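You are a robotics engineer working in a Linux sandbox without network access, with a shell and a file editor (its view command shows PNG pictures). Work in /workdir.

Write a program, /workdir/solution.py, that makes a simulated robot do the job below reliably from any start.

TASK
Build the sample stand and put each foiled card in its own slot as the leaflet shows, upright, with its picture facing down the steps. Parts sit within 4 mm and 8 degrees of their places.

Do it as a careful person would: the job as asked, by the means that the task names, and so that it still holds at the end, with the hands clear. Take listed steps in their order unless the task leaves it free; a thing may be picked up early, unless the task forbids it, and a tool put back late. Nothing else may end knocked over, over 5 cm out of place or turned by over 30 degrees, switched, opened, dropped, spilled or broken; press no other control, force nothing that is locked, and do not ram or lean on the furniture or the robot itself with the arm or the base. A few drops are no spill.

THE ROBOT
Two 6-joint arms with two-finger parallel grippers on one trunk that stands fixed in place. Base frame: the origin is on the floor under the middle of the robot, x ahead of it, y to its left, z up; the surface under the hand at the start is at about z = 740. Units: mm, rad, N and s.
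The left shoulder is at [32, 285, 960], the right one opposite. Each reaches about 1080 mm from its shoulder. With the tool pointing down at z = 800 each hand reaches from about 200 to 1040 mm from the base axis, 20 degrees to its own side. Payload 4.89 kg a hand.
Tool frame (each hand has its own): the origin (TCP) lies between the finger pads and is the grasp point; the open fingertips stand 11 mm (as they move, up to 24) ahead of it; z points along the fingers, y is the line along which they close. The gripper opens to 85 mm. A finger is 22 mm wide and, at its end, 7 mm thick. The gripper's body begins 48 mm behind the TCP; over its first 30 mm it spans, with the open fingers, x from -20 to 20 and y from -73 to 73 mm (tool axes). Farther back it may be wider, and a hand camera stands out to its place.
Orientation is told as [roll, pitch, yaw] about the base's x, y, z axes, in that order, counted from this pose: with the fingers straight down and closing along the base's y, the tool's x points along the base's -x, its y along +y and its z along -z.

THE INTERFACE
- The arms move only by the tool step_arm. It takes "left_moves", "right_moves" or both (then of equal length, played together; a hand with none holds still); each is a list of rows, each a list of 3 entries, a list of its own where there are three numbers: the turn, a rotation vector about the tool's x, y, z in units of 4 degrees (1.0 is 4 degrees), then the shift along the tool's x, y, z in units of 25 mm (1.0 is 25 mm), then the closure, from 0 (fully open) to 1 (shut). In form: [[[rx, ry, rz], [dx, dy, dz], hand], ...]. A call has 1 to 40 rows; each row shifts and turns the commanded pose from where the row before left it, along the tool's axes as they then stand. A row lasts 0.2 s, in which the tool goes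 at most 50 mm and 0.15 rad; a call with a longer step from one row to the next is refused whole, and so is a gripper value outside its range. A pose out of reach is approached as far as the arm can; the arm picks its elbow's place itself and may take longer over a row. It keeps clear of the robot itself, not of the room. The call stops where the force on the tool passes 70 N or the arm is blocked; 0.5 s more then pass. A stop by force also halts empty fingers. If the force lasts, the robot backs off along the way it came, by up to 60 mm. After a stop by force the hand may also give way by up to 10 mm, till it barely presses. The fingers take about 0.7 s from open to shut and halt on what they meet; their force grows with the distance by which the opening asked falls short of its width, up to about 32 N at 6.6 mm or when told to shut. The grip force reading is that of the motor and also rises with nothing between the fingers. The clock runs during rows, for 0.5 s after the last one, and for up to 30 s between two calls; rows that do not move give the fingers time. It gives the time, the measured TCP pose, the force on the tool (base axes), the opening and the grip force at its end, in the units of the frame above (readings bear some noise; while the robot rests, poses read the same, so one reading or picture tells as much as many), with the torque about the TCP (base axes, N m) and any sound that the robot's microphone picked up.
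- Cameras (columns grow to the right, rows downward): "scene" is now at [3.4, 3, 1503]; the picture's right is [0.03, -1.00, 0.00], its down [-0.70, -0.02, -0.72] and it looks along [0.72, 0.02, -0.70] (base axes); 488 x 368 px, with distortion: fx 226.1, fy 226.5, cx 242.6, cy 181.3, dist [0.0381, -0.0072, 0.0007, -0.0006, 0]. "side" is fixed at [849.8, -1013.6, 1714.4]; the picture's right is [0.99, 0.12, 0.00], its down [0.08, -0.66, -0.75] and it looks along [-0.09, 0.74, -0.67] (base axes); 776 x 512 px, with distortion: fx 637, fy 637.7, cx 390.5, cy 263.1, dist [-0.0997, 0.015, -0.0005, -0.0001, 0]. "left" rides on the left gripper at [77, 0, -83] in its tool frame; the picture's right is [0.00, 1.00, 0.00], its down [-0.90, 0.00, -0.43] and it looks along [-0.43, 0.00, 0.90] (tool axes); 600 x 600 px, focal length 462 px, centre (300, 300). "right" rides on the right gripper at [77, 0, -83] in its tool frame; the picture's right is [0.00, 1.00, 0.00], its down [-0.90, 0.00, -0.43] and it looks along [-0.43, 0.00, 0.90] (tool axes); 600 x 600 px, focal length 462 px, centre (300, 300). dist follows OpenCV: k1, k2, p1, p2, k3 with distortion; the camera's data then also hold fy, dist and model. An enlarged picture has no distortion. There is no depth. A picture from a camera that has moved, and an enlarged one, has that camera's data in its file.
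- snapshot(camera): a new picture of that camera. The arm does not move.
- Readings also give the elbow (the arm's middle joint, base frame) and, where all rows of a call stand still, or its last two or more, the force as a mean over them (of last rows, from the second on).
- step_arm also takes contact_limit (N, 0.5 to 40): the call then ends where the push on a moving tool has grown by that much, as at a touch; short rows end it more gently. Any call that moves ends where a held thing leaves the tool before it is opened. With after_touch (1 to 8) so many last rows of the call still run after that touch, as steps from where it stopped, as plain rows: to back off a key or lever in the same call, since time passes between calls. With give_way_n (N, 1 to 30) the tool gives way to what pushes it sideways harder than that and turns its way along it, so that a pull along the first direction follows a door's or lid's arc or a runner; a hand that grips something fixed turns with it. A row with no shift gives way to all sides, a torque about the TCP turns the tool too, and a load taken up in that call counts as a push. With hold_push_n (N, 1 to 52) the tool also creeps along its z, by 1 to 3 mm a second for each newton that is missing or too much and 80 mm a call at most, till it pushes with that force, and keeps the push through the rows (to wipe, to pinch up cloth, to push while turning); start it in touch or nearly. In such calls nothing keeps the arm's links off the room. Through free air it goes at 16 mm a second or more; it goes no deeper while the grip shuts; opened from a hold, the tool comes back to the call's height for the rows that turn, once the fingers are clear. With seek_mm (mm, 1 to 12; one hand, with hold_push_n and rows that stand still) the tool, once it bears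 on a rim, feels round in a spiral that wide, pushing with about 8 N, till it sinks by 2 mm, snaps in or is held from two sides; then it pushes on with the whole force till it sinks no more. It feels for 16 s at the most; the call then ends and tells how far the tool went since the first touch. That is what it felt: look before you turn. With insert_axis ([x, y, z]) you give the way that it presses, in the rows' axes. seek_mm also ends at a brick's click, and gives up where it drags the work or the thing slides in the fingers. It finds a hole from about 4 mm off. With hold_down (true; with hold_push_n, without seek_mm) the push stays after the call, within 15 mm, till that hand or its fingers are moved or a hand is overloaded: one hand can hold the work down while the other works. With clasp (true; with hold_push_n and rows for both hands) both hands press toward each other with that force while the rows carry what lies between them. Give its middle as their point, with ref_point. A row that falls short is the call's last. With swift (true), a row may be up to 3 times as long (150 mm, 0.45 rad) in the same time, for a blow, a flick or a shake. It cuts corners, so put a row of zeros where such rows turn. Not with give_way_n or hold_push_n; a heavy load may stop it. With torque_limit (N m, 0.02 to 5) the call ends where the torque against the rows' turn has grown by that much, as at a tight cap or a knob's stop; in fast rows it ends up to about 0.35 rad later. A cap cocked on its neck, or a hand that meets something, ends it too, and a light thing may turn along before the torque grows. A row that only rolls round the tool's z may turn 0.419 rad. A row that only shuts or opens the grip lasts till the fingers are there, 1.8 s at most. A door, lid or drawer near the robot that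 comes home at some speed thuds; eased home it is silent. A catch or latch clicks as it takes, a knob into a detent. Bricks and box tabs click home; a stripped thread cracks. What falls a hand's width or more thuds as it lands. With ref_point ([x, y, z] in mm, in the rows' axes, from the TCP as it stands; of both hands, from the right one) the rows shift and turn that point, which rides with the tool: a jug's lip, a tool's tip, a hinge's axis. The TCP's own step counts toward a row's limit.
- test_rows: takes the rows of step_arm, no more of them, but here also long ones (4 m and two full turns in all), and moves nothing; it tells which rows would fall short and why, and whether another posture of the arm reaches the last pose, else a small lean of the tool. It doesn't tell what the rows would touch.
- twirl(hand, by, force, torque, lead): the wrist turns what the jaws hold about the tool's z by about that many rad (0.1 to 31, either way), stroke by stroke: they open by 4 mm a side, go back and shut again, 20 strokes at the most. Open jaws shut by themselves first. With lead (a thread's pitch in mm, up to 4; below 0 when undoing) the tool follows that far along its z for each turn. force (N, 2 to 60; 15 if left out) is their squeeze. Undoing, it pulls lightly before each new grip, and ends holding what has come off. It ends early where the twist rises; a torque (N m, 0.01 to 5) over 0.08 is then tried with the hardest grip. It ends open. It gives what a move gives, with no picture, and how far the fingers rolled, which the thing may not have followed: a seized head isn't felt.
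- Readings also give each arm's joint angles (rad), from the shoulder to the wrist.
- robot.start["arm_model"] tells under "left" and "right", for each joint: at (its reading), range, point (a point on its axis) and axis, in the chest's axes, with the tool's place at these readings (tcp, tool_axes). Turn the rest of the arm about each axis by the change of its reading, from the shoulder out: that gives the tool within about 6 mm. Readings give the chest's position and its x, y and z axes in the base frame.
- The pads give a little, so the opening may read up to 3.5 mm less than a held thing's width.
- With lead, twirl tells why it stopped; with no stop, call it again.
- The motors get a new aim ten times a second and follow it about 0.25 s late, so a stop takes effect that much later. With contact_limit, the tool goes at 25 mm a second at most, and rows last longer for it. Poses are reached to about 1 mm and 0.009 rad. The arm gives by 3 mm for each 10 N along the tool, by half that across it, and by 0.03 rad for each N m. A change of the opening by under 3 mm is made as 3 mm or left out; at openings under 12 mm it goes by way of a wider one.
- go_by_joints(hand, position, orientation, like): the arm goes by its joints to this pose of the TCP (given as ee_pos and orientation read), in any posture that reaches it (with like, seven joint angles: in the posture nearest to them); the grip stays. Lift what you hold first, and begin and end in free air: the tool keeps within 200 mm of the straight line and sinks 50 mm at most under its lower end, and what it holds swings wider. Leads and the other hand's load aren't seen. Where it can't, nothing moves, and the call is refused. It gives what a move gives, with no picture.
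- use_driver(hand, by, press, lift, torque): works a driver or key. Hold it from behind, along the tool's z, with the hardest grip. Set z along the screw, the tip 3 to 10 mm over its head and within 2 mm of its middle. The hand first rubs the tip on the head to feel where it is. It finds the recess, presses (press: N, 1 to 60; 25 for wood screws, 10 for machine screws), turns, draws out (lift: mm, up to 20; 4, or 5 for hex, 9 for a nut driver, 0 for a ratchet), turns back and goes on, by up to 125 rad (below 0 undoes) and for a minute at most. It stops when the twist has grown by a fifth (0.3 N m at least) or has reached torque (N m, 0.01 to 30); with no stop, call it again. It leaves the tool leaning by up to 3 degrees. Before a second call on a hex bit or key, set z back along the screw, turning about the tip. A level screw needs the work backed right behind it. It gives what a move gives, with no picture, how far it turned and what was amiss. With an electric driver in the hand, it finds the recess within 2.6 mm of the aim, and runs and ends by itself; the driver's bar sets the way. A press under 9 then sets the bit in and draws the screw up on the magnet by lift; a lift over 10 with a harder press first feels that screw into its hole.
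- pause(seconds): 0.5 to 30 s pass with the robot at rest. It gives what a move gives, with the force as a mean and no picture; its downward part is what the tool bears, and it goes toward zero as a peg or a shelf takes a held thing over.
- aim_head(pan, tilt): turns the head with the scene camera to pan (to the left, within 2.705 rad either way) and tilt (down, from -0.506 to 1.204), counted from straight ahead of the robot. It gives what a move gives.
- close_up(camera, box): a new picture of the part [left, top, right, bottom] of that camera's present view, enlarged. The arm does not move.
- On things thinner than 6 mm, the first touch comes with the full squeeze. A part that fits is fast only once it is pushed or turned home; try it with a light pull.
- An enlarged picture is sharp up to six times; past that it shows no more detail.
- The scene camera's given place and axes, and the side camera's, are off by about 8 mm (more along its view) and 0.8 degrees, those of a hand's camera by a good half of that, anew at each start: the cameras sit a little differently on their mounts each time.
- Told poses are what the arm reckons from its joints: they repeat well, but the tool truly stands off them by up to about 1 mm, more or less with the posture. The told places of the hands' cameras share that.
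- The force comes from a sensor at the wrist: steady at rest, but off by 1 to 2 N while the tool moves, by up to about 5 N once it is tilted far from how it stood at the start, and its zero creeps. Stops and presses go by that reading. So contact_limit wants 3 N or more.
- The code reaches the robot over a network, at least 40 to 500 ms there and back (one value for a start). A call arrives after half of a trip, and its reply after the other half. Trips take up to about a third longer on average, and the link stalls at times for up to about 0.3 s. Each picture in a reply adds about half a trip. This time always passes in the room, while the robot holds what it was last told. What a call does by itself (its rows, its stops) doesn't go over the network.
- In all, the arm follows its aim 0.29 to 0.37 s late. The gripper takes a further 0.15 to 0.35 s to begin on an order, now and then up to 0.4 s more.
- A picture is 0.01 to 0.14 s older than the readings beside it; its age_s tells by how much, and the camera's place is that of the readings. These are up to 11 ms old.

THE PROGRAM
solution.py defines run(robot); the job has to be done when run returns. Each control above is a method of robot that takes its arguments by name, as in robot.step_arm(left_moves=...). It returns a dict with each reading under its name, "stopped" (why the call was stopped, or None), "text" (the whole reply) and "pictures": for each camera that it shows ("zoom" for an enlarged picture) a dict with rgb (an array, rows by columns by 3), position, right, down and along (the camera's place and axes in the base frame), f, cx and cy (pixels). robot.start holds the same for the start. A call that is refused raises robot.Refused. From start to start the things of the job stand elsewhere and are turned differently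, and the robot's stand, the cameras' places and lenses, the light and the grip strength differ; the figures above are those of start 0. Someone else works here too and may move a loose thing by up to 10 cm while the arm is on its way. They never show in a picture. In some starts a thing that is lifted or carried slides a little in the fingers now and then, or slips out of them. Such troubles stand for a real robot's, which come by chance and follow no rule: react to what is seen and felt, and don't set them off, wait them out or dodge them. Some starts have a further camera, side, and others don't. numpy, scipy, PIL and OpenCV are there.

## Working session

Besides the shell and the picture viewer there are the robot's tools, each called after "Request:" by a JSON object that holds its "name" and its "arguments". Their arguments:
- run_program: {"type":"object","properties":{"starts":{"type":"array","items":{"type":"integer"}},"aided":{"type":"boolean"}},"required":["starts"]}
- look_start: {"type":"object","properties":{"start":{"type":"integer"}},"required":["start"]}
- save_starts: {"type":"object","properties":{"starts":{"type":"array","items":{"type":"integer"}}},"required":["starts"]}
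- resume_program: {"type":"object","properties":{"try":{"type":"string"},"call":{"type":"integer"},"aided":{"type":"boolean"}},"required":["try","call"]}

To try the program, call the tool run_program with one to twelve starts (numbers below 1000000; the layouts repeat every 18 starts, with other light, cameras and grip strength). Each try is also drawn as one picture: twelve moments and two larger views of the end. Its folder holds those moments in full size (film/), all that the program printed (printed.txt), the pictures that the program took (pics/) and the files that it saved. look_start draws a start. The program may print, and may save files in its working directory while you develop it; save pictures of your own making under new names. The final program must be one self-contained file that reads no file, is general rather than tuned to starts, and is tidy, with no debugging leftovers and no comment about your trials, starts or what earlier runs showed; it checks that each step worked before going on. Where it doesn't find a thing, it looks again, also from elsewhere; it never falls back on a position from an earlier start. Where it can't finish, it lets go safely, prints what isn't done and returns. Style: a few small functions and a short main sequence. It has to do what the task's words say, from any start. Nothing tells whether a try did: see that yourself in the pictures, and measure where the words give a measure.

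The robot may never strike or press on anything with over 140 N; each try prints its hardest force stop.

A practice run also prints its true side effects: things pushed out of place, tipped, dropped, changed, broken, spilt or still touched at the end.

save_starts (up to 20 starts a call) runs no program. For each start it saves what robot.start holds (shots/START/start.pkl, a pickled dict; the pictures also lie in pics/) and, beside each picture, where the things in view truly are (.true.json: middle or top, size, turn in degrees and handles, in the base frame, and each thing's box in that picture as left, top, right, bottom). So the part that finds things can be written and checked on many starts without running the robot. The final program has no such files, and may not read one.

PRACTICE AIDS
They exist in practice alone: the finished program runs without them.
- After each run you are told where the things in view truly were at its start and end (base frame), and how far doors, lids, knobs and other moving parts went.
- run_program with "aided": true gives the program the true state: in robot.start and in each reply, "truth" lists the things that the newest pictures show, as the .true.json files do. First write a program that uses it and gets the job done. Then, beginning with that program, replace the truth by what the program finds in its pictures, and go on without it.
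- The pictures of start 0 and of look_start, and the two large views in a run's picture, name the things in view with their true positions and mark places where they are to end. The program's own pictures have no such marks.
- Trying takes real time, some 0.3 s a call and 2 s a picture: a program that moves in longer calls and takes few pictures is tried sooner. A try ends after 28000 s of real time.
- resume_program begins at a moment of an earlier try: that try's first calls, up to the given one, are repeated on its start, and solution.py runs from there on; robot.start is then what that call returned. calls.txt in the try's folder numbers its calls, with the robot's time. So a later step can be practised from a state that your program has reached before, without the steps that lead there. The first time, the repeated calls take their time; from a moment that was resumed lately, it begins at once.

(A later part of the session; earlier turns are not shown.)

```bash
cd /workdir && ls && wc -l core.py && sed -n 1,420p core.py
```

```text
brief.py
core.py
core_v1.py
core_v2.py
core_v3.py
core_v4.py
devhook.py
ed.py
extract.py
geo.py
geo2.py
geo3.py
hb.py
held
held_old
kin.py
lib0.py
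mont.py
offline1.py
pics
replay.py
runs
shots
show.py
sol_008.py
solution.py
start0
summ.py
t1.py
t2.py
t3.py
t4.py
t5.py
t6.py
t7.py
tcal.py
th1.py
th2.py
th3.py
th4.py
th5.py
tins.py
tplan.py
track.py
tshare.py
tslip.py
tsurv.py
tund.py
1115 core.py
"""Builds the stepped sample stand and fills it with the nine foiled cards.

Lengths are in mm, angles in degrees, poses are 4 x 4 matrices. A part's own frame has its origin in
the middle of its underside, x along its length, y across it (the way the fingers close) and z up.
"""
import itertools

import cv2
import numpy as np
from numpy.linalg import inv, norm
from scipy.ndimage import gaussian_filter1d, maximum_filter1d
from scipy.optimize import linear_sum_assignment
from scipy.spatial import cKDTree
from scipy.spatial.transform import Rotation

# The leaflet's arrangement: rows from the lowest step up, each from left to right as seen from the front.
LEAFLET = ((("cream", "flower"), ("blue", "star"), ("black", "wreath")),
           (("black", "star"), ("cream", "wreath"), ("blue", "flower")),
           (("blue", "wreath"), ("black", "flower"), ("cream", "star")))
TABLE_Z = 740.0
GROOVE, PEG, SLOT = 10.0, 11.0, 12.0     # how deep a cheek, a rail and a card go in
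TOUCH = 3.5                              # the force (N) that counts as a touch
LIFT = 35.0                              # takes a part clear of its socket
STEPS = ((-44, 30), (0, 56), (44, 82))   # a cheek's pegs: place along it, height of the tread
PEG_SPAN, SLOT_PITCH = 105.0, 64.0
RACK_SLOTS = [(x, y) for y in (-222, -308) for x in (-100, -50, 0, 50, 100)]


class Trouble(Exception):
    """A step did not work out."""


# ---------------------------------------------------------------- geometry

def shift(x=0.0, y=0.0, z=0.0):
    pose = np.eye(4)
    pose[:3, 3] = x, y, z
    return pose


def turn(x=0.0, y=0.0, z=0.0):
    pose = np.eye(4)
    pose[:3, :3] = Rotation.from_rotvec([x, y, z], degrees=True).as_matrix()
    return pose


def apply(pose, points):
    return np.asarray(points, float) @ pose[:3, :3].T + pose[:3, 3]


def spin_of(pose):
    return Rotation.from_matrix(pose[:3, :3]).as_rotvec(degrees=True)


def heading(direction):
    return np.degrees(np.arctan2(direction[1], direction[0]))


def apart(a, b):
    """Distance and angle between two poses."""
    return norm(a[:3, 3] - b[:3, 3]), norm(spin_of(inv(a) @ b))


def solids(placed):
    """Centres, axes and half sizes of the boxes in a list of (pose, boxes)."""
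    return (np.vstack([apply(pose, boxes.mean(1)) for pose, boxes in placed]),
            np.vstack([np.tile(pose[:3, :3].T, (len(boxes), 1, 1)) for pose, boxes in placed]),
            np.vstack([(boxes[:, 1] - boxes[:, 0]) / 2 for _, boxes in placed]))


def gap(first, second):
    """A lower bound of the distance between two sets of solids, by separating axes."""
    (centre_a, axes_a, half_a), (centre_b, axes_b, half_b) = first, second
    a, b = np.broadcast_arrays(axes_a[:, None], axes_b[None])
    axes = np.concatenate([a, b, np.cross(a[:, :, :, None], b[:, :, None]).reshape(*a.shape[:2], 9, 3)], 2)
    axes /= np.maximum(norm(axes, axis=3, keepdims=True), 1e-6)
    spans = (abs(axes @ a.swapaxes(2, 3)) @ half_a[:, None, :, None]
             + abs(axes @ b.swapaxes(2, 3)) @ half_b[None, :, :, None])
    return (abs(axes @ (centre_b[None] - centre_a[:, None])[..., None]) - spans).max(2).min()


def hidden(points, eye, blockers):
    """Which of the points lie behind one of the solids, seen from the eye."""
    result = np.zeros(len(points), bool)
    for centre, axes, half in zip(*blockers):
        origin, ray = axes @ (eye - centre), (points - eye) @ axes.T + 1e-9
        near, far = (0.05 - half - origin) / ray, (half - 0.05 - origin) / ray
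        enter, leave = np.minimum(near, far).max(1), np.maximum(near, far).min(1)
        result |= (enter < leave) & (enter < 1) & (leave > 0)
    return result


# ---------------------------------------------------------------- models of the parts and the gripper

def box(x, y, length, width, bottom, top):
    return (x - length / 2, y - width / 2, bottom), (x + length / 2, y + width / 2, top)


def loop(corners):
    return list(zip(corners, corners[1:] + corners[:1]))


def rectangle(x, y, length, width, z):
    return loop([(x + i * length / 2, y + j * width / 2, z) for i, j in ((-1, -1), (1, -1), (1, 1), (-1, 1))])


def circle(x, radius, z):
    return loop([(x + radius * np.cos(a), radius * np.sin(a), z) for a in np.arange(10) * np.pi / 5])


def prism(profile, width):
    near, far = ([(x, y, z) for x, z in profile] for y in (-width / 2, width / 2))
    return loop(near) + loop(far) + list(zip(near, far))


def block(length, width, height):
    return prism([(-length / 2, 0), (length / 2, 0), (length / 2, height), (-length / 2, height)], width)


class Shape:
    """Boxes that fill a thing, and points along its edges with the edges' directions."""

    def __init__(self, name, boxes, edges, spacing=2.5):
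        self.name, self.boxes = name, np.array(boxes, float)
        self.size = np.ptp(self.boxes.reshape(-1, 3), axis=0)
        points, tangents = [], []
        for a, b in np.array(edges, float):
            count = max(2, round(norm(b - a) / spacing))
            points += [a + (b - a) * (i + 1) / (count + 1) for i in range(count)]
            tangents += [(b - a) / norm(b - a)] * count
        self.points, self.tangents = np.array(points), np.array(tangents)


BOARD = Shape("board", [box(0, 0, 320, 720, 0, 12), box(0, -265, 250, 160, 12, 24)],
              rectangle(0, 0, 320, 720, 12), 8)
PLINTH = Shape("plinth", [box(0, 0, 156, 250, 0, 18)],
               block(156, 250, 18) + [e for y in (-PEG_SPAN, PEG_SPAN) for e in rectangle(0, y, 133.5, 13.5, 18)], 4)
CHEEK = Shape("cheek", [box(x / 2 + 22, 0, 88 - x, 12, 0, z) for x, z in STEPS]
              + [box(x, 0, 7, 7, z, z + 11) for x, z in STEPS],
              prism([(-66, 0), (66, 0), (66, 82), (22, 82), (22, 56), (-22, 56), (-22, 30), (-66, 30)], 12))
RAIL = Shape("rail", [box(0, 0, 234, 20, 0, 18)],
             block(234, 20, 18) + circle(-PEG_SPAN, 3.85, 18) + circle(PEG_SPAN, 3.85, 18)
             + [e for i in (-1, 0, 1) for e in rectangle(i * SLOT_PITCH, 0, 56.2, 3.3, 18)])
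CARD = Shape("card", [box(0, 0, 55, 2, 0, 75)],
             block(55, 2, 75) + [((-20, 1, z), (20, 1, z)) for z in (18.6, 20.8)])   # with the foiled underline
OPEN_PADS = Shape("pads", [box(0, 0, 1, 1, -70, -69)],
                  [((11.5, s * y, -22), (11.5, s * y, 4)) for s in (-1, 1) for y in (44.15, 49.25)]
                  + [((-5.5, s * 42.6, 9.75), (6.5, s * 42.6, 9.75)) for s in (-1, 1)], 0.6)
DEPTH = {CHEEK: GROOVE, RAIL: PEG, CARD: SLOT}
SAG = {CHEEK: 12, RAIL: 0, CARD: 30}   # room for a carried part to slide down in the fingers
PLACES = ([(CHEEK, side) for side in (-1, 1)] + [(RAIL, step) for step in range(3)]
          + [(CARD, step, slot) for step in range(3) for slot in range(3)])
DOWN = turn(y=180)
HAND_CAMERA = shift(77, 0, -83) @ turn(y=-25.5) @ turn(z=90)


def fingertip(opening):
    """How far the fingertips stand ahead of the TCP."""
    return np.sqrt(57.5 ** 2 - (opening / 2 - 5.6) ** 2) - 33.5


def gripper_boxes(opening):
    """The gripper in its tool frame: exact pads, and the rest with a margin."""
    tip, inner = fingertip(opening), opening / 2
    boxes = [box(0, 0, 84, 84, -260, -72), box(0, 0, 44, 138 + opening / 6, -100, -46),
             box(70, 0, 66, 34, -125, -76), box(-50, 0, 30, 40, -140, -90)]
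    for side in (-1, 1):
        boxes += [box(0, side * (inner + 3.5), 22, 7, tip - 36, tip),
                  box(0, side * (inner + 10), 18, 8, tip - 36, tip - 10),
                  box(0, side * (inner + 11), 40, 20, tip - 50, tip - 35),
                  box(0, side * (inner + 21), 44, 36, -50, tip - 45)]
    return np.array(boxes)


class Thing:
    """A part or a camera's mount. While a hand holds it, its pose counts in that hand's tool frame."""

    def __init__(self, shape, pose, holder=None):
        self.shape, self.pose, self.holder = shape, pose, holder
        self.pivot = np.zeros(3)   # the point about which it is likely to turn
        self.label = None          # a card's colour and motif
        self.origin = pose         # where it was picked up
        self.grasped = None        # how it lay in the fingers then

    def moved(self, pose, change):
        return pose @ shift(*self.pivot) @ change @ shift(*-self.pivot)

    def world(self, view=None):
        if self.holder is None:
            return self.pose
        return (view.tools[self.holder] if view else self.holder.pose) @ self.pose


# ---------------------------------------------------------------- pictures

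class View:
    """A picture, the camera that took it, and how the hands stood."""

    def __init__(self, picture, base, mount, hands):
        self.rgb = picture["rgb"][..., :3].astype(np.float32)
        self.image = 16 * np.sqrt(self.rgb + 5)
        self.focal, self.centre = picture["f"], np.array([picture["cx"], picture["cy"]]) - 0.5
        self.base, self.mount = base, mount
        self.outdated = None   # a thing that may have shifted since
        self.tools = {hand: hand.pose for hand in hands}
        self.grippers = [(hand.pose, gripper_boxes(hand.opening)) for hand in hands]

    @property
    def camera(self):
        return self.base @ self.mount.pose

    def project(self, points):
        local = apply(inv(self.camera), points)
        return local[..., :2] / np.maximum(local[..., 2:], 1) * self.focal + self.centre

    def contains(self, pixels, margin=3):
        return ((pixels > margin) & (pixels < np.array(self.rgb.shape[1::-1]) - 1 - margin)).all(-1)

    def blockers(self, things):
        """Whatever may hide an edge; the box round the camera itself does not."""
        own = [(pose, boxes[~((abs(apply(inv(pose), self.camera[:3, 3]) - boxes.mean(1))
                               < np.ptp(boxes, axis=1) / 2 + 8).all(1))]) for pose, boxes in self.grippers]
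        return solids(own + [(t.world(self), t.shape.boxes) for t in things])


def sample(image, pixels, outside=0.0):
    pixels = np.clip(pixels, -9, 9999).astype(np.float32)
    return cv2.remap(image, pixels[..., 0], pixels[..., 1], cv2.INTER_LINEAR, borderValue=(outside,) * 3)


def edge_lines(view, thing, chosen=slice(None)):
    """Where a thing's edge points should be in a view: in space, in pixels, and the normals there."""
    pose, shape = thing.world(view), thing.shape
    points = apply(pose, shape.points[chosen])
    pixels = view.project(points)
    along = view.project(points + 0.1 * shape.tangents[chosen] @ pose[:3, :3].T) - pixels
    return points, pixels, along[:, ::-1] * (1, -1) / (norm(along, axis=1, keepdims=True) + 1e-9)


def clear_edges(view, things):
    """For each thing, its edge points that are in sight and not crowded by another edge; of a card, the outline counts."""
    points, pixels, normals = (np.vstack(part) for part in zip(*(edge_lines(view, t) for t in things)))
    owner = np.repeat(np.arange(len(things)), [len(t.shape.points) for t in things])
    pads, card, stale = np.array([(t.shape is OPEN_PADS, t.shape is CARD, t is view.outdated) for t in things])[owner].T
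    good = view.contains(pixels) & ~stale
    good[good] = pads[good] | ~hidden(points[good], view.camera[:3, 3], view.blockers(things))
    middles = view.project([apply(t.world(view), t.shape.boxes[0].mean(0)) for t in things])
    outward = abs(((pixels - middles[owner]) * normals).sum(1))
    pairs = np.flatnonzero(good)[cKDTree(pixels[good]).query_pairs(8, output_type="ndarray")]
    i, j = np.vstack([pairs, pairs[:, ::-1]]).T
    across = abs(((pixels[i] - pixels[j]) * normals[i]).sum(1))
    crowded = (abs((normals[i] * normals[j]).sum(1)) > 0.97) & (across > 0.9) & (across < 2.8)
    good[i[crowded & ~(card[i] & (owner[i] == owner[j]) & (outward[i] > outward[j]))]] = False
    return {thing: np.flatnonzero(good[owner == k]) for k, thing in enumerate(things)}


def rarity(normals):
    """Weights for edge points that give each direction of edge about the same say."""
    return 1 / (15 + (abs(normals @ normals.T) > 0.85).sum(1))


def best_slide(strength, offsets, normals, reach):
    """How far each edge moves under the shift in the picture that lays the most edges on strong ones."""
    answer = maximum_filter1d(strength / (strength + 8), 3 + 2 * int(reach / 8), axis=1)
    steps = np.linspace(-reach, reach, 2 * int(min(reach, 20)) + 3)
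    slides = np.array([s for s in itertools.product(steps, steps) if np.hypot(*s) <= reach])
    columns = np.rint((slides @ normals.T - offsets[0]) / (offsets[1] - offsets[0])).astype(int)
    scores = answer[np.arange(len(normals)), columns] @ rarity(normals) * (1 - 0.12 * norm(slides, axis=1) / reach)
    return normals @ slides[scores.argmax()]


def match_edges(view, thing, chosen, reach):
    """The picture's edges within reach (mm) of the model's: which points have one, where, its normal and strength."""
    points, pixels, normals = edge_lines(view, thing, chosen)
    reach = max(reach * view.focal / np.median(norm(points - view.camera[:3, 3], axis=1)), 1.0)
    offsets = np.arange(-np.ceil(reach) - 5, np.ceil(reach) + 5.1, 0.5)
    across = pixels[:, None] + normals[:, None] * offsets[:, None]
    profile = sum(sample(view.image, across + k * normals[:, None, ::-1] * (1, -1)) for k in (-1, 0, 1)) / 3
    strength = 2 * norm(gaussian_filter1d(profile, 1.3, axis=1, order=1), axis=2) * view.contains(across)
    expected = best_slide(strength, offsets, normals, reach) if reach > 2.5 else np.zeros(len(pixels))
    left, peak, right = strength[:, :-2], strength[:, 1:-1], strength[:, 2:]
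    gate = max(1.5, reach / 5)
    worth = peak * np.exp(-0.5 * ((offsets[1:-1] - expected[:, None]) / gate) ** 2)
    worth *= (peak >= left) & (peak > right) & (left * right > 0)
    pick = np.arange(len(pixels)), worth.argmax(1)
    bend = np.minimum(left[pick] - 2 * peak[pick] + right[pick], -1e-6)
    found = offsets[1:-1][pick[1]] + 0.25 * (left[pick] - right[pick]) / bend
    good = worth[pick] > 2.5
    return chosen[good], (pixels + normals * found[:, None])[good], normals[good], peak[pick][good], gate


def edge_terms(view, thing, match, loose):
    """The misses of matched edges in pixels, and how they change as each of the loose things moves."""
    chosen, found, normals = match[:3]
    to_camera = inv(view.camera) @ thing.world(view)
    local = apply(to_camera, thing.shape.points[chosen])
    flat = local[:, :2] / local[:, 2:]
    misses = ((flat * view.focal + view.centre - found) * normals).sum(1)
    slope = np.c_[normals, -(normals * flat).sum(1)] * view.focal / local[:, 2:]
    changes = np.zeros((len(chosen), len(loose), 6))
    for k, item in enumerate(loose):
        if item is thing:
            own = slope @ to_camera[:3, :3]
            changes[:, k] = np.c_[own, np.radians(np.cross(thing.shape.points[chosen] - thing.pivot, own))]
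        elif item is view.mount:
            changes[:, k] = -np.c_[slope, np.radians(np.cross(local, slope))]
    return misses, changes.reshape(len(chosen), 6 * len(loose))


def fit(views, things, loose, anchors=(), reaches=(4, 1.5, 0)):
    """Moves the loose things and mounts until the models' edges lie on those in the views.

    loose gives each one's doubt along and about its own axes; anchors are matched but stay as they are.
    Returns for each matched thing the share of its visible edges that the views bear out.
    """
    stiffness = np.concatenate(list(loose.values())) ** -2.0
    first, state = [item.pose for item in loose], np.zeros(len(stiffness))
    matched = [item for item in (*loose, *anchors) if item.shape]
    for reach in reaches:
        sight = {view: clear_edges(view, things) for view in views}
        matches = [(view, t, match_edges(view, t, sight[view][t], reach))
                   for view in views for t in matched if len(sight[view][t]) > 8]
        for slack in (4, 2, 1, 1, 1):
            normal, pull = np.diag(stiffness), stiffness * state
            for view, thing, match in matches:
                misses, changes = edge_terms(view, thing, match, loose)
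                weights = 0.5 / (1 + (misses / (slack * match[4] / 3)) ** 2)
                normal, pull = normal + changes.T * weights @ changes, pull + changes.T @ (weights * misses)
            state = state - np.linalg.solve(normal, pull)
            for item, pose, change in zip(loose, first, state.reshape(-1, 6)):
                item.pose = item.moved(pose, shift(*change[:3]) @ turn(*change[3:]))
    hits, totals = dict.fromkeys(matched, 0), dict.fromkeys(matched, 0)
    for view, thing, match in matches:
        chosen = sight[view][thing]
        weights = rarity(edge_lines(view, thing, chosen)[2])
        borne_out = (abs(edge_terms(view, thing, match, loose)[0]) < 1) * np.clip(match[3] / 6 - 0.5, 0, 1)
        hits[thing] += weights[np.isin(chosen, match[0])] @ borne_out
        totals[thing] += weights.sum()
    return {t: hits[t] / max(0.8, totals[t]) for t in matched}


def around(step):
    return [shift(x, y) for x in (0, -step, step) for y in (0, -step, step)]


def search(views, things, loose, changes, reaches=(8, 3, 1.5, 0)):
    """Fits once for each change to the first loose thing's starting pose; keeps the best fit and returns its share."""
    thing, first, results = next(iter(loose)), [item.pose for item in loose], []
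    for change in changes:
        thing.pose = thing.moved(first[0], change)
        share = fit(views, things, loose, reaches=reaches)[thing]
        results.append((share - 0.03 * bool(results), [item.pose for item in loose]))
        for item, pose in zip(loose, first):
            item.pose = pose
    share, poses = max(results, key=lambda result: result[0])
    for item, pose in zip(loose, poses):
        item.pose = pose
    return share


# ---------------------------------------------------------------- finding things

CELL = 2.0
GRID = np.stack(np.meshgrid(np.arange(480, 1160, CELL), np.arange(-560, 560, CELL), indexing="ij"), -1)
LAYERS = TABLE_Z + np.arange(3, 126, 6.0)


def from_above(view, image, z, outside=0.0):
    return sample(image, view.project(np.dstack([GRID, np.full(GRID.shape[:2], z)])), outside)


def warmth(rgb):
    return (rgb[..., 0] - rgb[..., 2]) / (rgb[..., 0] + rgb[..., 2] + 1)


def slab(mask, shape, z):
    """A slab of that shape, laid where the mask best fills its rim and leaves its surroundings free."""
    size, found = mask.shape[::-1], []
    for yaw in np.arange(-45, 45, 1.5):
        warp = cv2.getRotationMatrix2D((size[0] / 2, size[1] / 2), yaw, 1)
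        turned = cv2.warpAffine(mask.astype(np.float32), warp, size, flags=cv2.WARP_INVERSE_MAP)
        inner, edge, outer = (cv2.boxFilter(turned, -1, np.rint((shape.size[1::-1] + rim) / CELL).astype(int) | 1,
                                            normalize=False) for rim in (-40, 0, 40))
        _, score, _, at = cv2.minMaxLoc((2 * edge - inner - outer) * CELL ** 2 / (40 * shape.size[:2].sum()))
        found.append((score, yaw, (warp @ (*at, 1))[::-1] * CELL + GRID[0, 0]))
    score, yaw, place = max(found, key=lambda each: each[0])
    if score < 0.3:
        raise Trouble(f"the {shape.name} is not in sight")
    return Thing(shape, shift(*place, z) @ turn(z=yaw))


def find_board_and_plinth(view):
    """The board is the warm patch on the table, the plinth the grey one on the board."""
    rgb = cv2.GaussianBlur(from_above(view, view.rgb, TABLE_Z + 20), (0, 0), 1.5)
    warm, green = warmth(rgb), rgb[..., 1]
    grey = np.median(warm[green > 60])
    wood = (warm > grey + 0.14) & (green > 50)
    pale = (warm < grey + 0.06) & (green > 0.55 * np.median(green[wood]))
    return [slab(wood, BOARD, TABLE_Z), slab(pale, PLINTH, TABLE_Z + 12)]


def dark_wood(view):
    """1 where a picture shows the dark wood of cheeks and rails, 0 where not, 2 where a hand is in the way."""
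    rgb = cv2.GaussianBlur(view.rgb, (0, 0), 0.8) + 4
    green, warm = rgb[..., 1], warmth(rgb)
    bright, rosy = np.percentile(green, 70), np.log(rgb[..., 0] * rgb[..., 2] / green ** 2)
    rosy = np.clip(rosy - np.median(rosy[green > bright]), -0.06, 0.1)
    dark = np.clip((0.7 + 2 * rosy - green / bright) / 0.16, 0, 1)
    dark *= (warm > np.median(warm[green > bright]) - 0.3) & (warm > -0.08)
    dark = cv2.morphologyEx(dark.astype(np.float32), cv2.MORPH_CLOSE, np.ones((3, 3)))
    rows, columns = np.mgrid[2:rgb.shape[0]:4, 2:rgb.shape[1]:4]
    rays = np.c_[(np.c_[columns.ravel(), rows.ravel()] - view.centre) / view.focal, np.ones(rows.size)]
    covered = hidden(apply(view.camera, 1500 * rays), view.camera[:3, 3], view.blockers([])).reshape(rows.shape)
    dark[cv2.resize(covered.astype(np.float32), dark.shape[::-1]) > 0] = 2
    return dark


def carve(views, known):
    """A grid of cells in layers: near 1 where all views that see a cell show dark wood that no known thing explains."""
    masks = [dark_wood(view) for view in views]
```

```bash
cd /workdir && sed -n 420,790p core.py
```

```text
    masks = [dark_wood(view) for view in views]
    cells = np.array([np.min([from_above(v, m, z, 2.0) for v, m in zip(views, masks)], 0) for z in LAYERS])
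    cells[cells > 1] = 0
    index = np.nonzero(cells)
    points = np.c_[GRID[index[1:]], LAYERS[index[0]]]
    for thing in known:
        cells[tuple(i[within(thing.shape, apply(inv(thing.world()), points), 3)] for i in index)] = 0
    return cells


def within(shape, points, margin):
    low, high = shape.boxes[:, 0] - margin, shape.boxes[:, 1] + margin
    return ((points[:, None] > low) & (points[:, None] < high)).all(2).any(1)


def ground(places, supports):
    """The height of the table or of what lies flat on it, at each of these places."""
    heights = np.full(len(places), TABLE_Z)
    for centre, axes, half in zip(*solids([(t.pose, t.shape.boxes) for t in supports])):
        over = (abs((places - centre[:2]) @ axes[:2, :2].T) < half[:2]).all(1)
        heights[over] = np.maximum(heights[over], centre[2] + half[2])
    return heights


def proposals(cells, shape, supports, rest=np.eye(4)):
    """Poses, best first, at which a shape that rests this way fills the carved cells and leaves a free rim."""
    cloud = np.random.default_rng(0).uniform(-0.5, 0.5, (6000, 3)) * (shape.size + 30) + (0, 0, shape.size[2] / 2)
    corners = apply(rest, shape.boxes.reshape(-1, 3))
    rest = shift(*-(corners.max(0) + corners.min(0))[:2] / 2, -corners[:, 2].min()) @ rest
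    cloud = cloud[apply(rest, cloud)[:, 2] > 3]
    inner = cloud[within(shape, cloud, -2)][:60]
    outer = cloud[within(shape, cloud, 15) & ~within(shape, cloud, 6)][:90]
    probes = apply(rest, np.vstack([inner, outer]))
    weights = np.r_[np.full(len(inner), 1 / len(inner)), np.full(len(outer), -1 / len(outer))]
    places = GRID[::2, ::2][cells[1:7].max(0)[::2, ::2] > 0.6]
    places = np.c_[places, ground(places, supports)]
    yaws, scores = np.arange(0, 360, 4), []
    for yaw in yaws:
        index = (places[:, None] + apply(turn(z=yaw), probes) - (*GRID[0, 0], LAYERS[0])) / (CELL, CELL, 6)
        i, j, k = np.clip(np.rint(index).astype(int), 0, np.array(cells.shape)[[1, 2, 0]] - 1).transpose(2, 0, 1)
        scores.append(cells[k, i, j] @ weights)
    scores = np.array(scores)
    while scores.size and scores.max() > 0.35:
        turned, at = np.unravel_index(scores.argmax(), scores.shape)
        yield shift(*places[at]) @ turn(z=yaws[turned]) @ rest
        offset = apply(inv(shift(*places[at]) @ turn(z=yaws[turned])), places)
        scores[:, (abs(offset[:, 0]) < 50) & (abs(offset[:, 1]) < 14)] = 0


def card_face(views, card, things):
    """The upper part of a card's face at 1 mm a pixel, from the view that shows the most of it."""
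    x, z = np.meshgrid(np.arange(22, -23, -1), np.arange(70, 29, -1))
    points = apply(card.pose, np.stack([x, np.full(x.shape, 1.2), z], -1))

    def shown(view):
        pixels = view.project(points)
        seen = ~hidden(points.reshape(-1, 3), view.camera[:3, 3], view.blockers(things)) & view.contains(pixels).ravel()
        return seen.mean() ** 6 * cv2.contourArea(pixels[[0, 0, -1, -1], [0, -1, -1, 0]].astype(np.float32))

    view = max(views, key=shown)
    return sample(view.rgb, view.project(points)) / np.percentile(view.rgb[..., 1], 70), x, z


def likeness(face, x, z):
    """How well a card's face agrees with each colour and each motif."""
    paper = np.median(face.reshape(-1, 3), axis=0)
    foil = cv2.GaussianBlur(norm(face - paper, axis=2).astype(np.float32), (0, 0), 1.2)
    radius, level = np.hypot(x, z - 49.5), abs(z - 49.5)
    motifs = {"wreath": abs(radius - 14.5) < 3,
              "star": (radius < 6) | ((radius < 14) & (np.minimum(abs(x), level) < 1.5)),
              "flower": (np.hypot(x, z - 57) < 8) | ((abs(x) < 9) & (abs(z - 37 - abs(x) / 2) < 2))}
    scores = {name: np.corrcoef(foil.ravel(), mask.ravel())[0, 1] for name, mask in motifs.items()}
    blue = -3 * warmth(paper)
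    return {**scores, "blue": blue, "cream": paper[0] - blue / 2, "black": 0.7 - paper[2] - blue / 2}


def label_cards(views, cards, labels, things):
    """Shares the labels out among the cards so that they agree best with the faces."""
    scores = [likeness(*card_face(views, card, things)) for card in cards]
    table = [[score[colour] + score[motif] for colour, motif in labels] for score in scores]
    for i, j in zip(*linear_sum_assignment(np.reshape(table, (len(cards), len(labels))), maximize=True)):
        cards[i].label = labels[j]


# ---------------------------------------------------------------- the robot

class Hand:
    """One arm with its gripper and camera."""

    def __init__(self, start, name):
        self.name, self.side = name, 1 if name == "left" else -1
        self.shoulder = np.add(start["arm_model"][name]["point"][0], start["chest position"])
        self.mount = Thing(None, HAND_CAMERA)
        self.home = shift(560, self.side * 430, TABLE_Z + 290) @ DOWN
        self.closure = 0.0
        self.read(start)

    def read(self, reply):
        self.pose = shift(*reply[self.name + "_ee_pos"])
        self.pose[:3, :3] = Rotation.from_euler("xyz", reply[self.name + "_orientation"]).as_matrix() @ DOWN[:3, :3]
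        self.opening = max(0.0, reply[self.name + "_gripper_width"])

    def posture(self, pose):
        """The reach that is left at a pose, and the angle of the last joint there."""
        wrist = pose[:3, 3] - 242 * pose[:3, 2] - self.shoulder
        bearing = np.radians(heading(wrist)) + self.side * np.arcsin(127 / max(norm(wrist[:2]), 127))
        axis = np.array([-np.sin(bearing), np.cos(bearing), 0])
        link = np.cross(pose[:3, 2], axis)
        link /= norm(link)
        spare = 817 - norm(np.cross(wrist - 100 * link, axis))
        return spare, np.degrees(np.arctan2(pose[:3, 1] @ link, -pose[:3, 0] @ link))

    def spare(self, pose):
        """The reach that is left at a pose and a little above it; none if the last joint is near its stop."""
        spare, roll = self.posture(pose)
        return min(spare, self.posture(shift(z=LIFT) @ pose)[0]) if abs(roll) < 165 else 0

    def drawn_in(self, pose, margin=15):
        """The pose, moved toward the shoulder as far as it takes to reach it."""
        inward = self.shoulder[:2] - pose[:2, 3]
        for _ in range(60):
            if self.posture(pose)[0] > margin:
                break
            pose = shift(*5 * inward / norm(inward)) @ pose
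        return pose

    def rows(self, poses, stride):
        """step_arm rows that lead from the present pose through the given ones."""
        rows, now = [], self.pose
        for goal in poses:
            spin, way = spin_of(inv(now) @ goal), goal[:3, 3] - now[:3, 3]
            count = int(max(norm(way) / stride, norm(spin) / 8)) + 1
            for _ in range(count):
                rows.append([(spin / count / 4).tolist(), (way @ now[:3, :3] / count / 25).tolist(), self.closure])
                now = shift(*way / count) @ now @ turn(*spin / count)
        return rows


class Bench:
    """The robot and what it knows of the things on the table."""

    def __init__(self, robot):
        self.robot = robot
        self.left, self.right = self.hands = [Hand(robot.start, name) for name in ("left", "right")]
        self.head = np.eye(4)   # how the head's camera stands off its told pose
        self.board = self.plinth = None
        self.things = []
        self.built = {}   # the parts in the stand, by their place
        self.surveyed = False

    def loose(self, *shapes):
        return [t for t in self.things if t.shape in shapes and t not in self.built.values()]

    def todo(self):
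        return [place for place in PLACES if place not in self.built]

    def step(self, hand, rows, **options):
        """Plays rows and returns why they were stopped, if they were."""
        for first in range(0, len(rows), 40):
            reply = self.robot.step_arm(**{hand.name + "_moves": rows[first:first + 40]}, **options)
            for each in self.hands:
                each.read(reply)
            if reply["stopped"]:
                return reply["stopped"]
        return None

    def move(self, hand, *poses, stride=40):
        stopped = self.step(hand, hand.rows(poses, stride) + [[[0, 0, 0], [0, 0, 0], hand.closure]])
        if stopped:
            raise Trouble(f"the {hand.name} hand was stopped: {stopped}")

    def feel(self, hand, pose, stride):
        """Goes toward a pose in short rows until it touches something; returns the distance left."""
        self.step(hand, hand.rows([pose], stride), contact_limit=TOUCH)
        return apart(hand.pose, pose)[0]

    def seek(self, hand):
        """Presses the held part lightly on a rim and feels round until it sinks in."""
        self.step(hand, [[[0, 0, 0], [0, 0, 0], hand.closure]] * 3, hold_push_n=8, seek_mm=2.5,
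                  insert_axis=(-hand.pose[2, :3]).tolist())

    def grip(self, hand, opening):
        hand.closure = float(np.clip(1 - opening / 85, 0, 1))
        self.step(hand, [[[0, 0, 0], [0, 0, 0], hand.closure]] * 2)

    def look(self, hand):
        return View(self.robot.snapshot(camera=hand.name)["pictures"][hand.name], hand.pose, hand.mount, self.hands)

    def watch(self, point, width):
        """An enlarged picture from the head of a field about this wide round a point."""
        scene = self.robot.start["pictures"]["scene"]
        camera = shift(*scene["position"])
        camera[:3, :3] = Rotation.from_matrix(np.c_[scene["right"], scene["down"], scene["along"]]).as_matrix()
        view = View(scene, camera, Thing(None, self.head), self.hands)
        size = np.array(scene["rgb"].shape[1::-1])
        field = size * np.clip(width / norm(point - camera[:3, 3]) * view.focal / size[0], 1 / 6, 1)
        corner = np.clip(view.project(point) - field / 2, 0, size - field)
        reply = self.robot.close_up(camera="scene", box=np.rint([*corner, *corner + field]).astype(int).tolist())
        return View(reply["pictures"]["zoom"], camera, view.mount, self.hands)

    def obstacles(self, skip=(), table=True):
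        placed = [(t.pose, t.shape.boxes) for t in self.things if t not in skip and not t.holder]
        return solids(placed + table * [(np.eye(4), np.array([box(1000, 0, 1000, 2000, TABLE_Z - 50, TABLE_Z)]))])


# ---------------------------------------------------------------- moving about

def paths(hand, start, goal):
    """Ways between two poses, lowest first: up, across while turning about the vertical, and down."""
    swing = (heading(goal[:2, 1]) - heading(start[:2, 1]) + 180) % 360 - 180
    tilt = spin_of(inv(start) @ turn(z=-swing) @ goal)
    wanted = hand.posture(start)[1] - hand.posture(goal)[1]
    swing = min((swing - 360, swing, swing + 360), key=lambda s: abs(s - wanted))
    for rise, bow in itertools.product((0, 20, 45, 75, 110), (0, 1, -1)):
        height = max(start[2, 3], goal[2, 3]) + rise
        count = int(max(norm(goal[:2, 3] - start[:2, 3]) / 30, abs(swing) / 7.5, norm(tilt) / 7.5)) + 1
        path = []
        for t in np.linspace(0, 1, count + 1):
            share = np.clip((t * (1 + abs(bow)) - (bow < 0), t * (1 + abs(bow)) - (bow > 0)), 0, 1)
            pose = turn(z=swing * t) @ start @ turn(*tilt * t)
            pose[:3, 3] = *start[:2, 3] + share * (goal[:2, 3] - start[:2, 3]), height
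            path.append(hand.drawn_in(pose, min(12, hand.posture(start)[0] - 1, hand.posture(goal)[0] - 1)))
        yield path + [goal]


def free(path, load, obstacles, margin):
    """Whether boxes that ride with the tool keep off the obstacles all along a path."""
    for a, b in zip(path, path[1:]):
        for t in np.linspace(1, 0, int(norm(b[:3, 3] - a[:3, 3]) / 20) + 1, endpoint=False):
            tool = shift(*(t - 1) * (b[:3, 3] - a[:3, 3])) @ b
            if gap(solids([(tool @ pose, boxes) for pose, boxes in load]), obstacles) < margin:
                return False
    return True


def route(hand, start, goal, load, obstacles, sag=0):
    """The first way that keeps clear, or as clear as its own ends are, with room for the load to sag on the way across."""
    ends = min(gap(solids([(end @ pose, boxes) for pose, boxes in load]), obstacles) for end in (start, goal))
    for path in paths(hand, start, goal):
        across = [shift(z=-sag) @ pose for pose in path[:-1]]
        if (all(abs(hand.posture(pose)[1]) < 173 for pose in path) and free(across[:1] + across, load, obstacles, 12)
                and all(free(leg, load, obstacles, min(ends - 1, 4)) for leg in ([start, path[0]], path[-2:]))):
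            return path
    return None


def travel(bench, hand, goal, opening=None, sag=0):
    """Takes a hand to a pose through free air, setting empty fingers to an opening on the way."""
    load = [(np.eye(4), gripper_boxes(w)) for w in {hand.opening, opening or hand.opening}]
    load += [(t.pose, t.shape.boxes) for t in bench.things if t.holder is hand]
    path = route(hand, hand.pose, goal, load, bench.obstacles(), sag)
    if path is None:
        raise Trouble(f"no free way for the {hand.name} hand")
    if opening:
        hand.closure = max(0.0, 1 - opening / 85)
    bench.move(hand, *path)


def park(bench, *hands):
    for hand in hands:
        if apart(hand.pose, hand.home)[0] > 20:
            travel(bench, hand, hand.home)


def visit(bench, hand, frame, stations):
    """Views from stations given as (x, y, z, yaw, lean) in a frame, with the other hand out of the way."""
    park(bench, *(other for other in bench.hands if other is not hand))
    views = []
    for x, y, z, yaw, lean in stations:
        travel(bench, hand, hand.drawn_in(frame @ shift(x, y, z) @ turn(z=yaw) @ turn(y=-lean) @ DOWN, 25), 85)
        views.append(bench.look(hand))
    return views


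# ---------------------------------------------------------------- the stand

def supports(bench, place):
    """The things that the part at a place goes into; None for one that is not in the stand yet."""
    shape, index = place[:2]
    if shape is CHEEK:
        return [bench.plinth]
    return [bench.built.get(under) for under in ([(CHEEK, 1), (CHEEK, -1)] if shape is RAIL else [(RAIL, index)])]


def seat(bench, place):
    """The pose of the part at a place, from where its supports were last seen."""
    (shape, index), under = place[:2], [thing.pose for thing in supports(bench, place)]
    if shape is CHEEK:
        return shift(*apply(under[0], (0, index * PEG_SPAN, 18 - GROOVE))) @ turn(z=heading(under[0][:2, 0]))
    if shape is CARD:
        ends = sorted(apply(under[0], [(-1, 0, 18), (1, 0, 18)]), key=lambda end: -end @ bench.plinth.pose[:3, 1])
        along = (1 - place[2]) * SLOT_PITCH
    else:
        ends, along = [apply(pose, (STEPS[index][0], 0, STEPS[index][1])) for pose in under], 0
    return shift(*np.mean(ends, 0)) @ turn(z=heading(ends[0] - ends[1])) @ shift(along, 0, -SLOT * (shape is CARD))


def seated(bench, place, part, share):
    """Whether a part that was just fitted with this share sits in its place."""
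    middle = shift(z=part.shape.size[2] / 2)
    error = inv(seat(bench, place) @ middle) @ part.pose @ middle
    return share > 0.4 and (abs(error[:3, 3]) < (3, 5.5, 3)).all() and norm(spin_of(error)) < 7


def wanted(place):
    return LEAFLET[place[1]][place[2]] if place[0] is CARD else None


def describe(place):
    if place[0] is CHEEK:
        return "left cheek" if place[1] > 0 else "right cheek"
    return " ".join([*(wanted(place) or ()), place[0].name, f"of step {place[1] + 1}"])


# ---------------------------------------------------------------- the survey

SURE = 0.73                             # the share of its edges that leaves no doubt about a find
LYING = (8, 8, 0.5, 0.2, 0.2, 5)        # doubts along and about a thing's axes, for fit()
TUMBLED = (8, 8, 6, 12, 3, 5)
STANDING = (1.5, 1.5, 0.5, 0.4, 0.3, 0.5)
SLOTTED = (2, 2, 0.5, 1, 0.5, 1)
HELD = (3, 0.1, 3, 0.2, 3, 0.1)
SLIDING = (3, 0.01, 3, 0.01, 3, 0.01)
HEAD = (0.5, 0.5, 0.5, 0.15, 0.15, 0.05)
LENGTHWISE = [shift(x) for x in (0, -13, 13)]   # starting poses for search()
SLID = [shift(x, 0, -z) for z in range(0, 56, 8) for x in (0, -9, 9)[:3 if z < 10 else 1]] + [turn(y=-8), turn(y=8)]


def calibrate(bench, hand):
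    """Looks at the plinth from three sides to find how the hand's camera really sits."""
    side = hand.side
    views = visit(bench, hand, bench.plinth.pose, [(-50, side * 120, 220, -side * 90, 0),
                                                   (-130, side * 40, 230, 0, 0), (-50, side * 40, 200, side * 90, -10)])
    plinth, pads = bench.plinth, Thing(OPEN_PADS, np.eye(4), hand)
    board = inv(plinth.pose) @ bench.board.pose
    hand.mount.pose = HAND_CAMERA
    loose = {plinth: (30, 30, 0.01, 0.02, 0.02, 4), hand.mount: (4, 4, 6, 0.6, 0.6, 0.6)}
    search(views, [plinth], loose, around(24), (20, 12, 6, 3))
    search(views, [plinth], loose, around(7), (6, 3, 1.5, 0))
    loose = {plinth: (3, 3, 1, 0.02, 0.02, 1), hand.mount: (2, 2, 2, 0.4, 0.4, 0.4)}
    if min(fit(views, [plinth, pads], loose, [pads], (4, 2, 1, 0)).values()) < 0.65:
        raise Trouble("the plinth was not recognised")
    bench.board.pose = plinth.pose @ board
    return views


def identify(bench, views, shape, pose):
    """The thing of that shape that fits the views best near a proposed pose, and its share."""
    found = []
    for roll, doubt in ((0, LYING), (20, TUMBLED), (-20, TUMBLED)):
        thing = Thing(shape, pose @ shift(z=6 * abs(roll) / 20) @ turn(x=roll))
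        share = fit(views, bench.things + [thing], {thing: doubt}, reaches=(22, 10, 4, 1.5, 0))[thing]
        if share > 0.4:
            share = search(views, bench.things + [thing], {thing: doubt}, LENGTHWISE)
        found.append((thing, share - 0.03 * bool(found)))
        if share > SURE:
            break
    return max(found, key=lambda each: each[1])


def overlaps(pose, shape, things):
    return any(gap(solids([(pose, shape.boxes)]), solids([(t.pose, t.shape.boxes)])) < -5 for t in things)


def find_parts(bench, views):
    """Replaces the loose cheeks and rails by those that the views show."""
    before = bench.loose(CHEEK, RAIL)
    bench.things = [t for t in bench.things if t not in before]
    cells = carve(views, bench.things)
    for shape, count in ((CHEEK, 2), (RAIL, 3)):
        fresh = (pose for pose in itertools.islice(proposals(cells, shape, [bench.board, bench.plinth]), 30)
```

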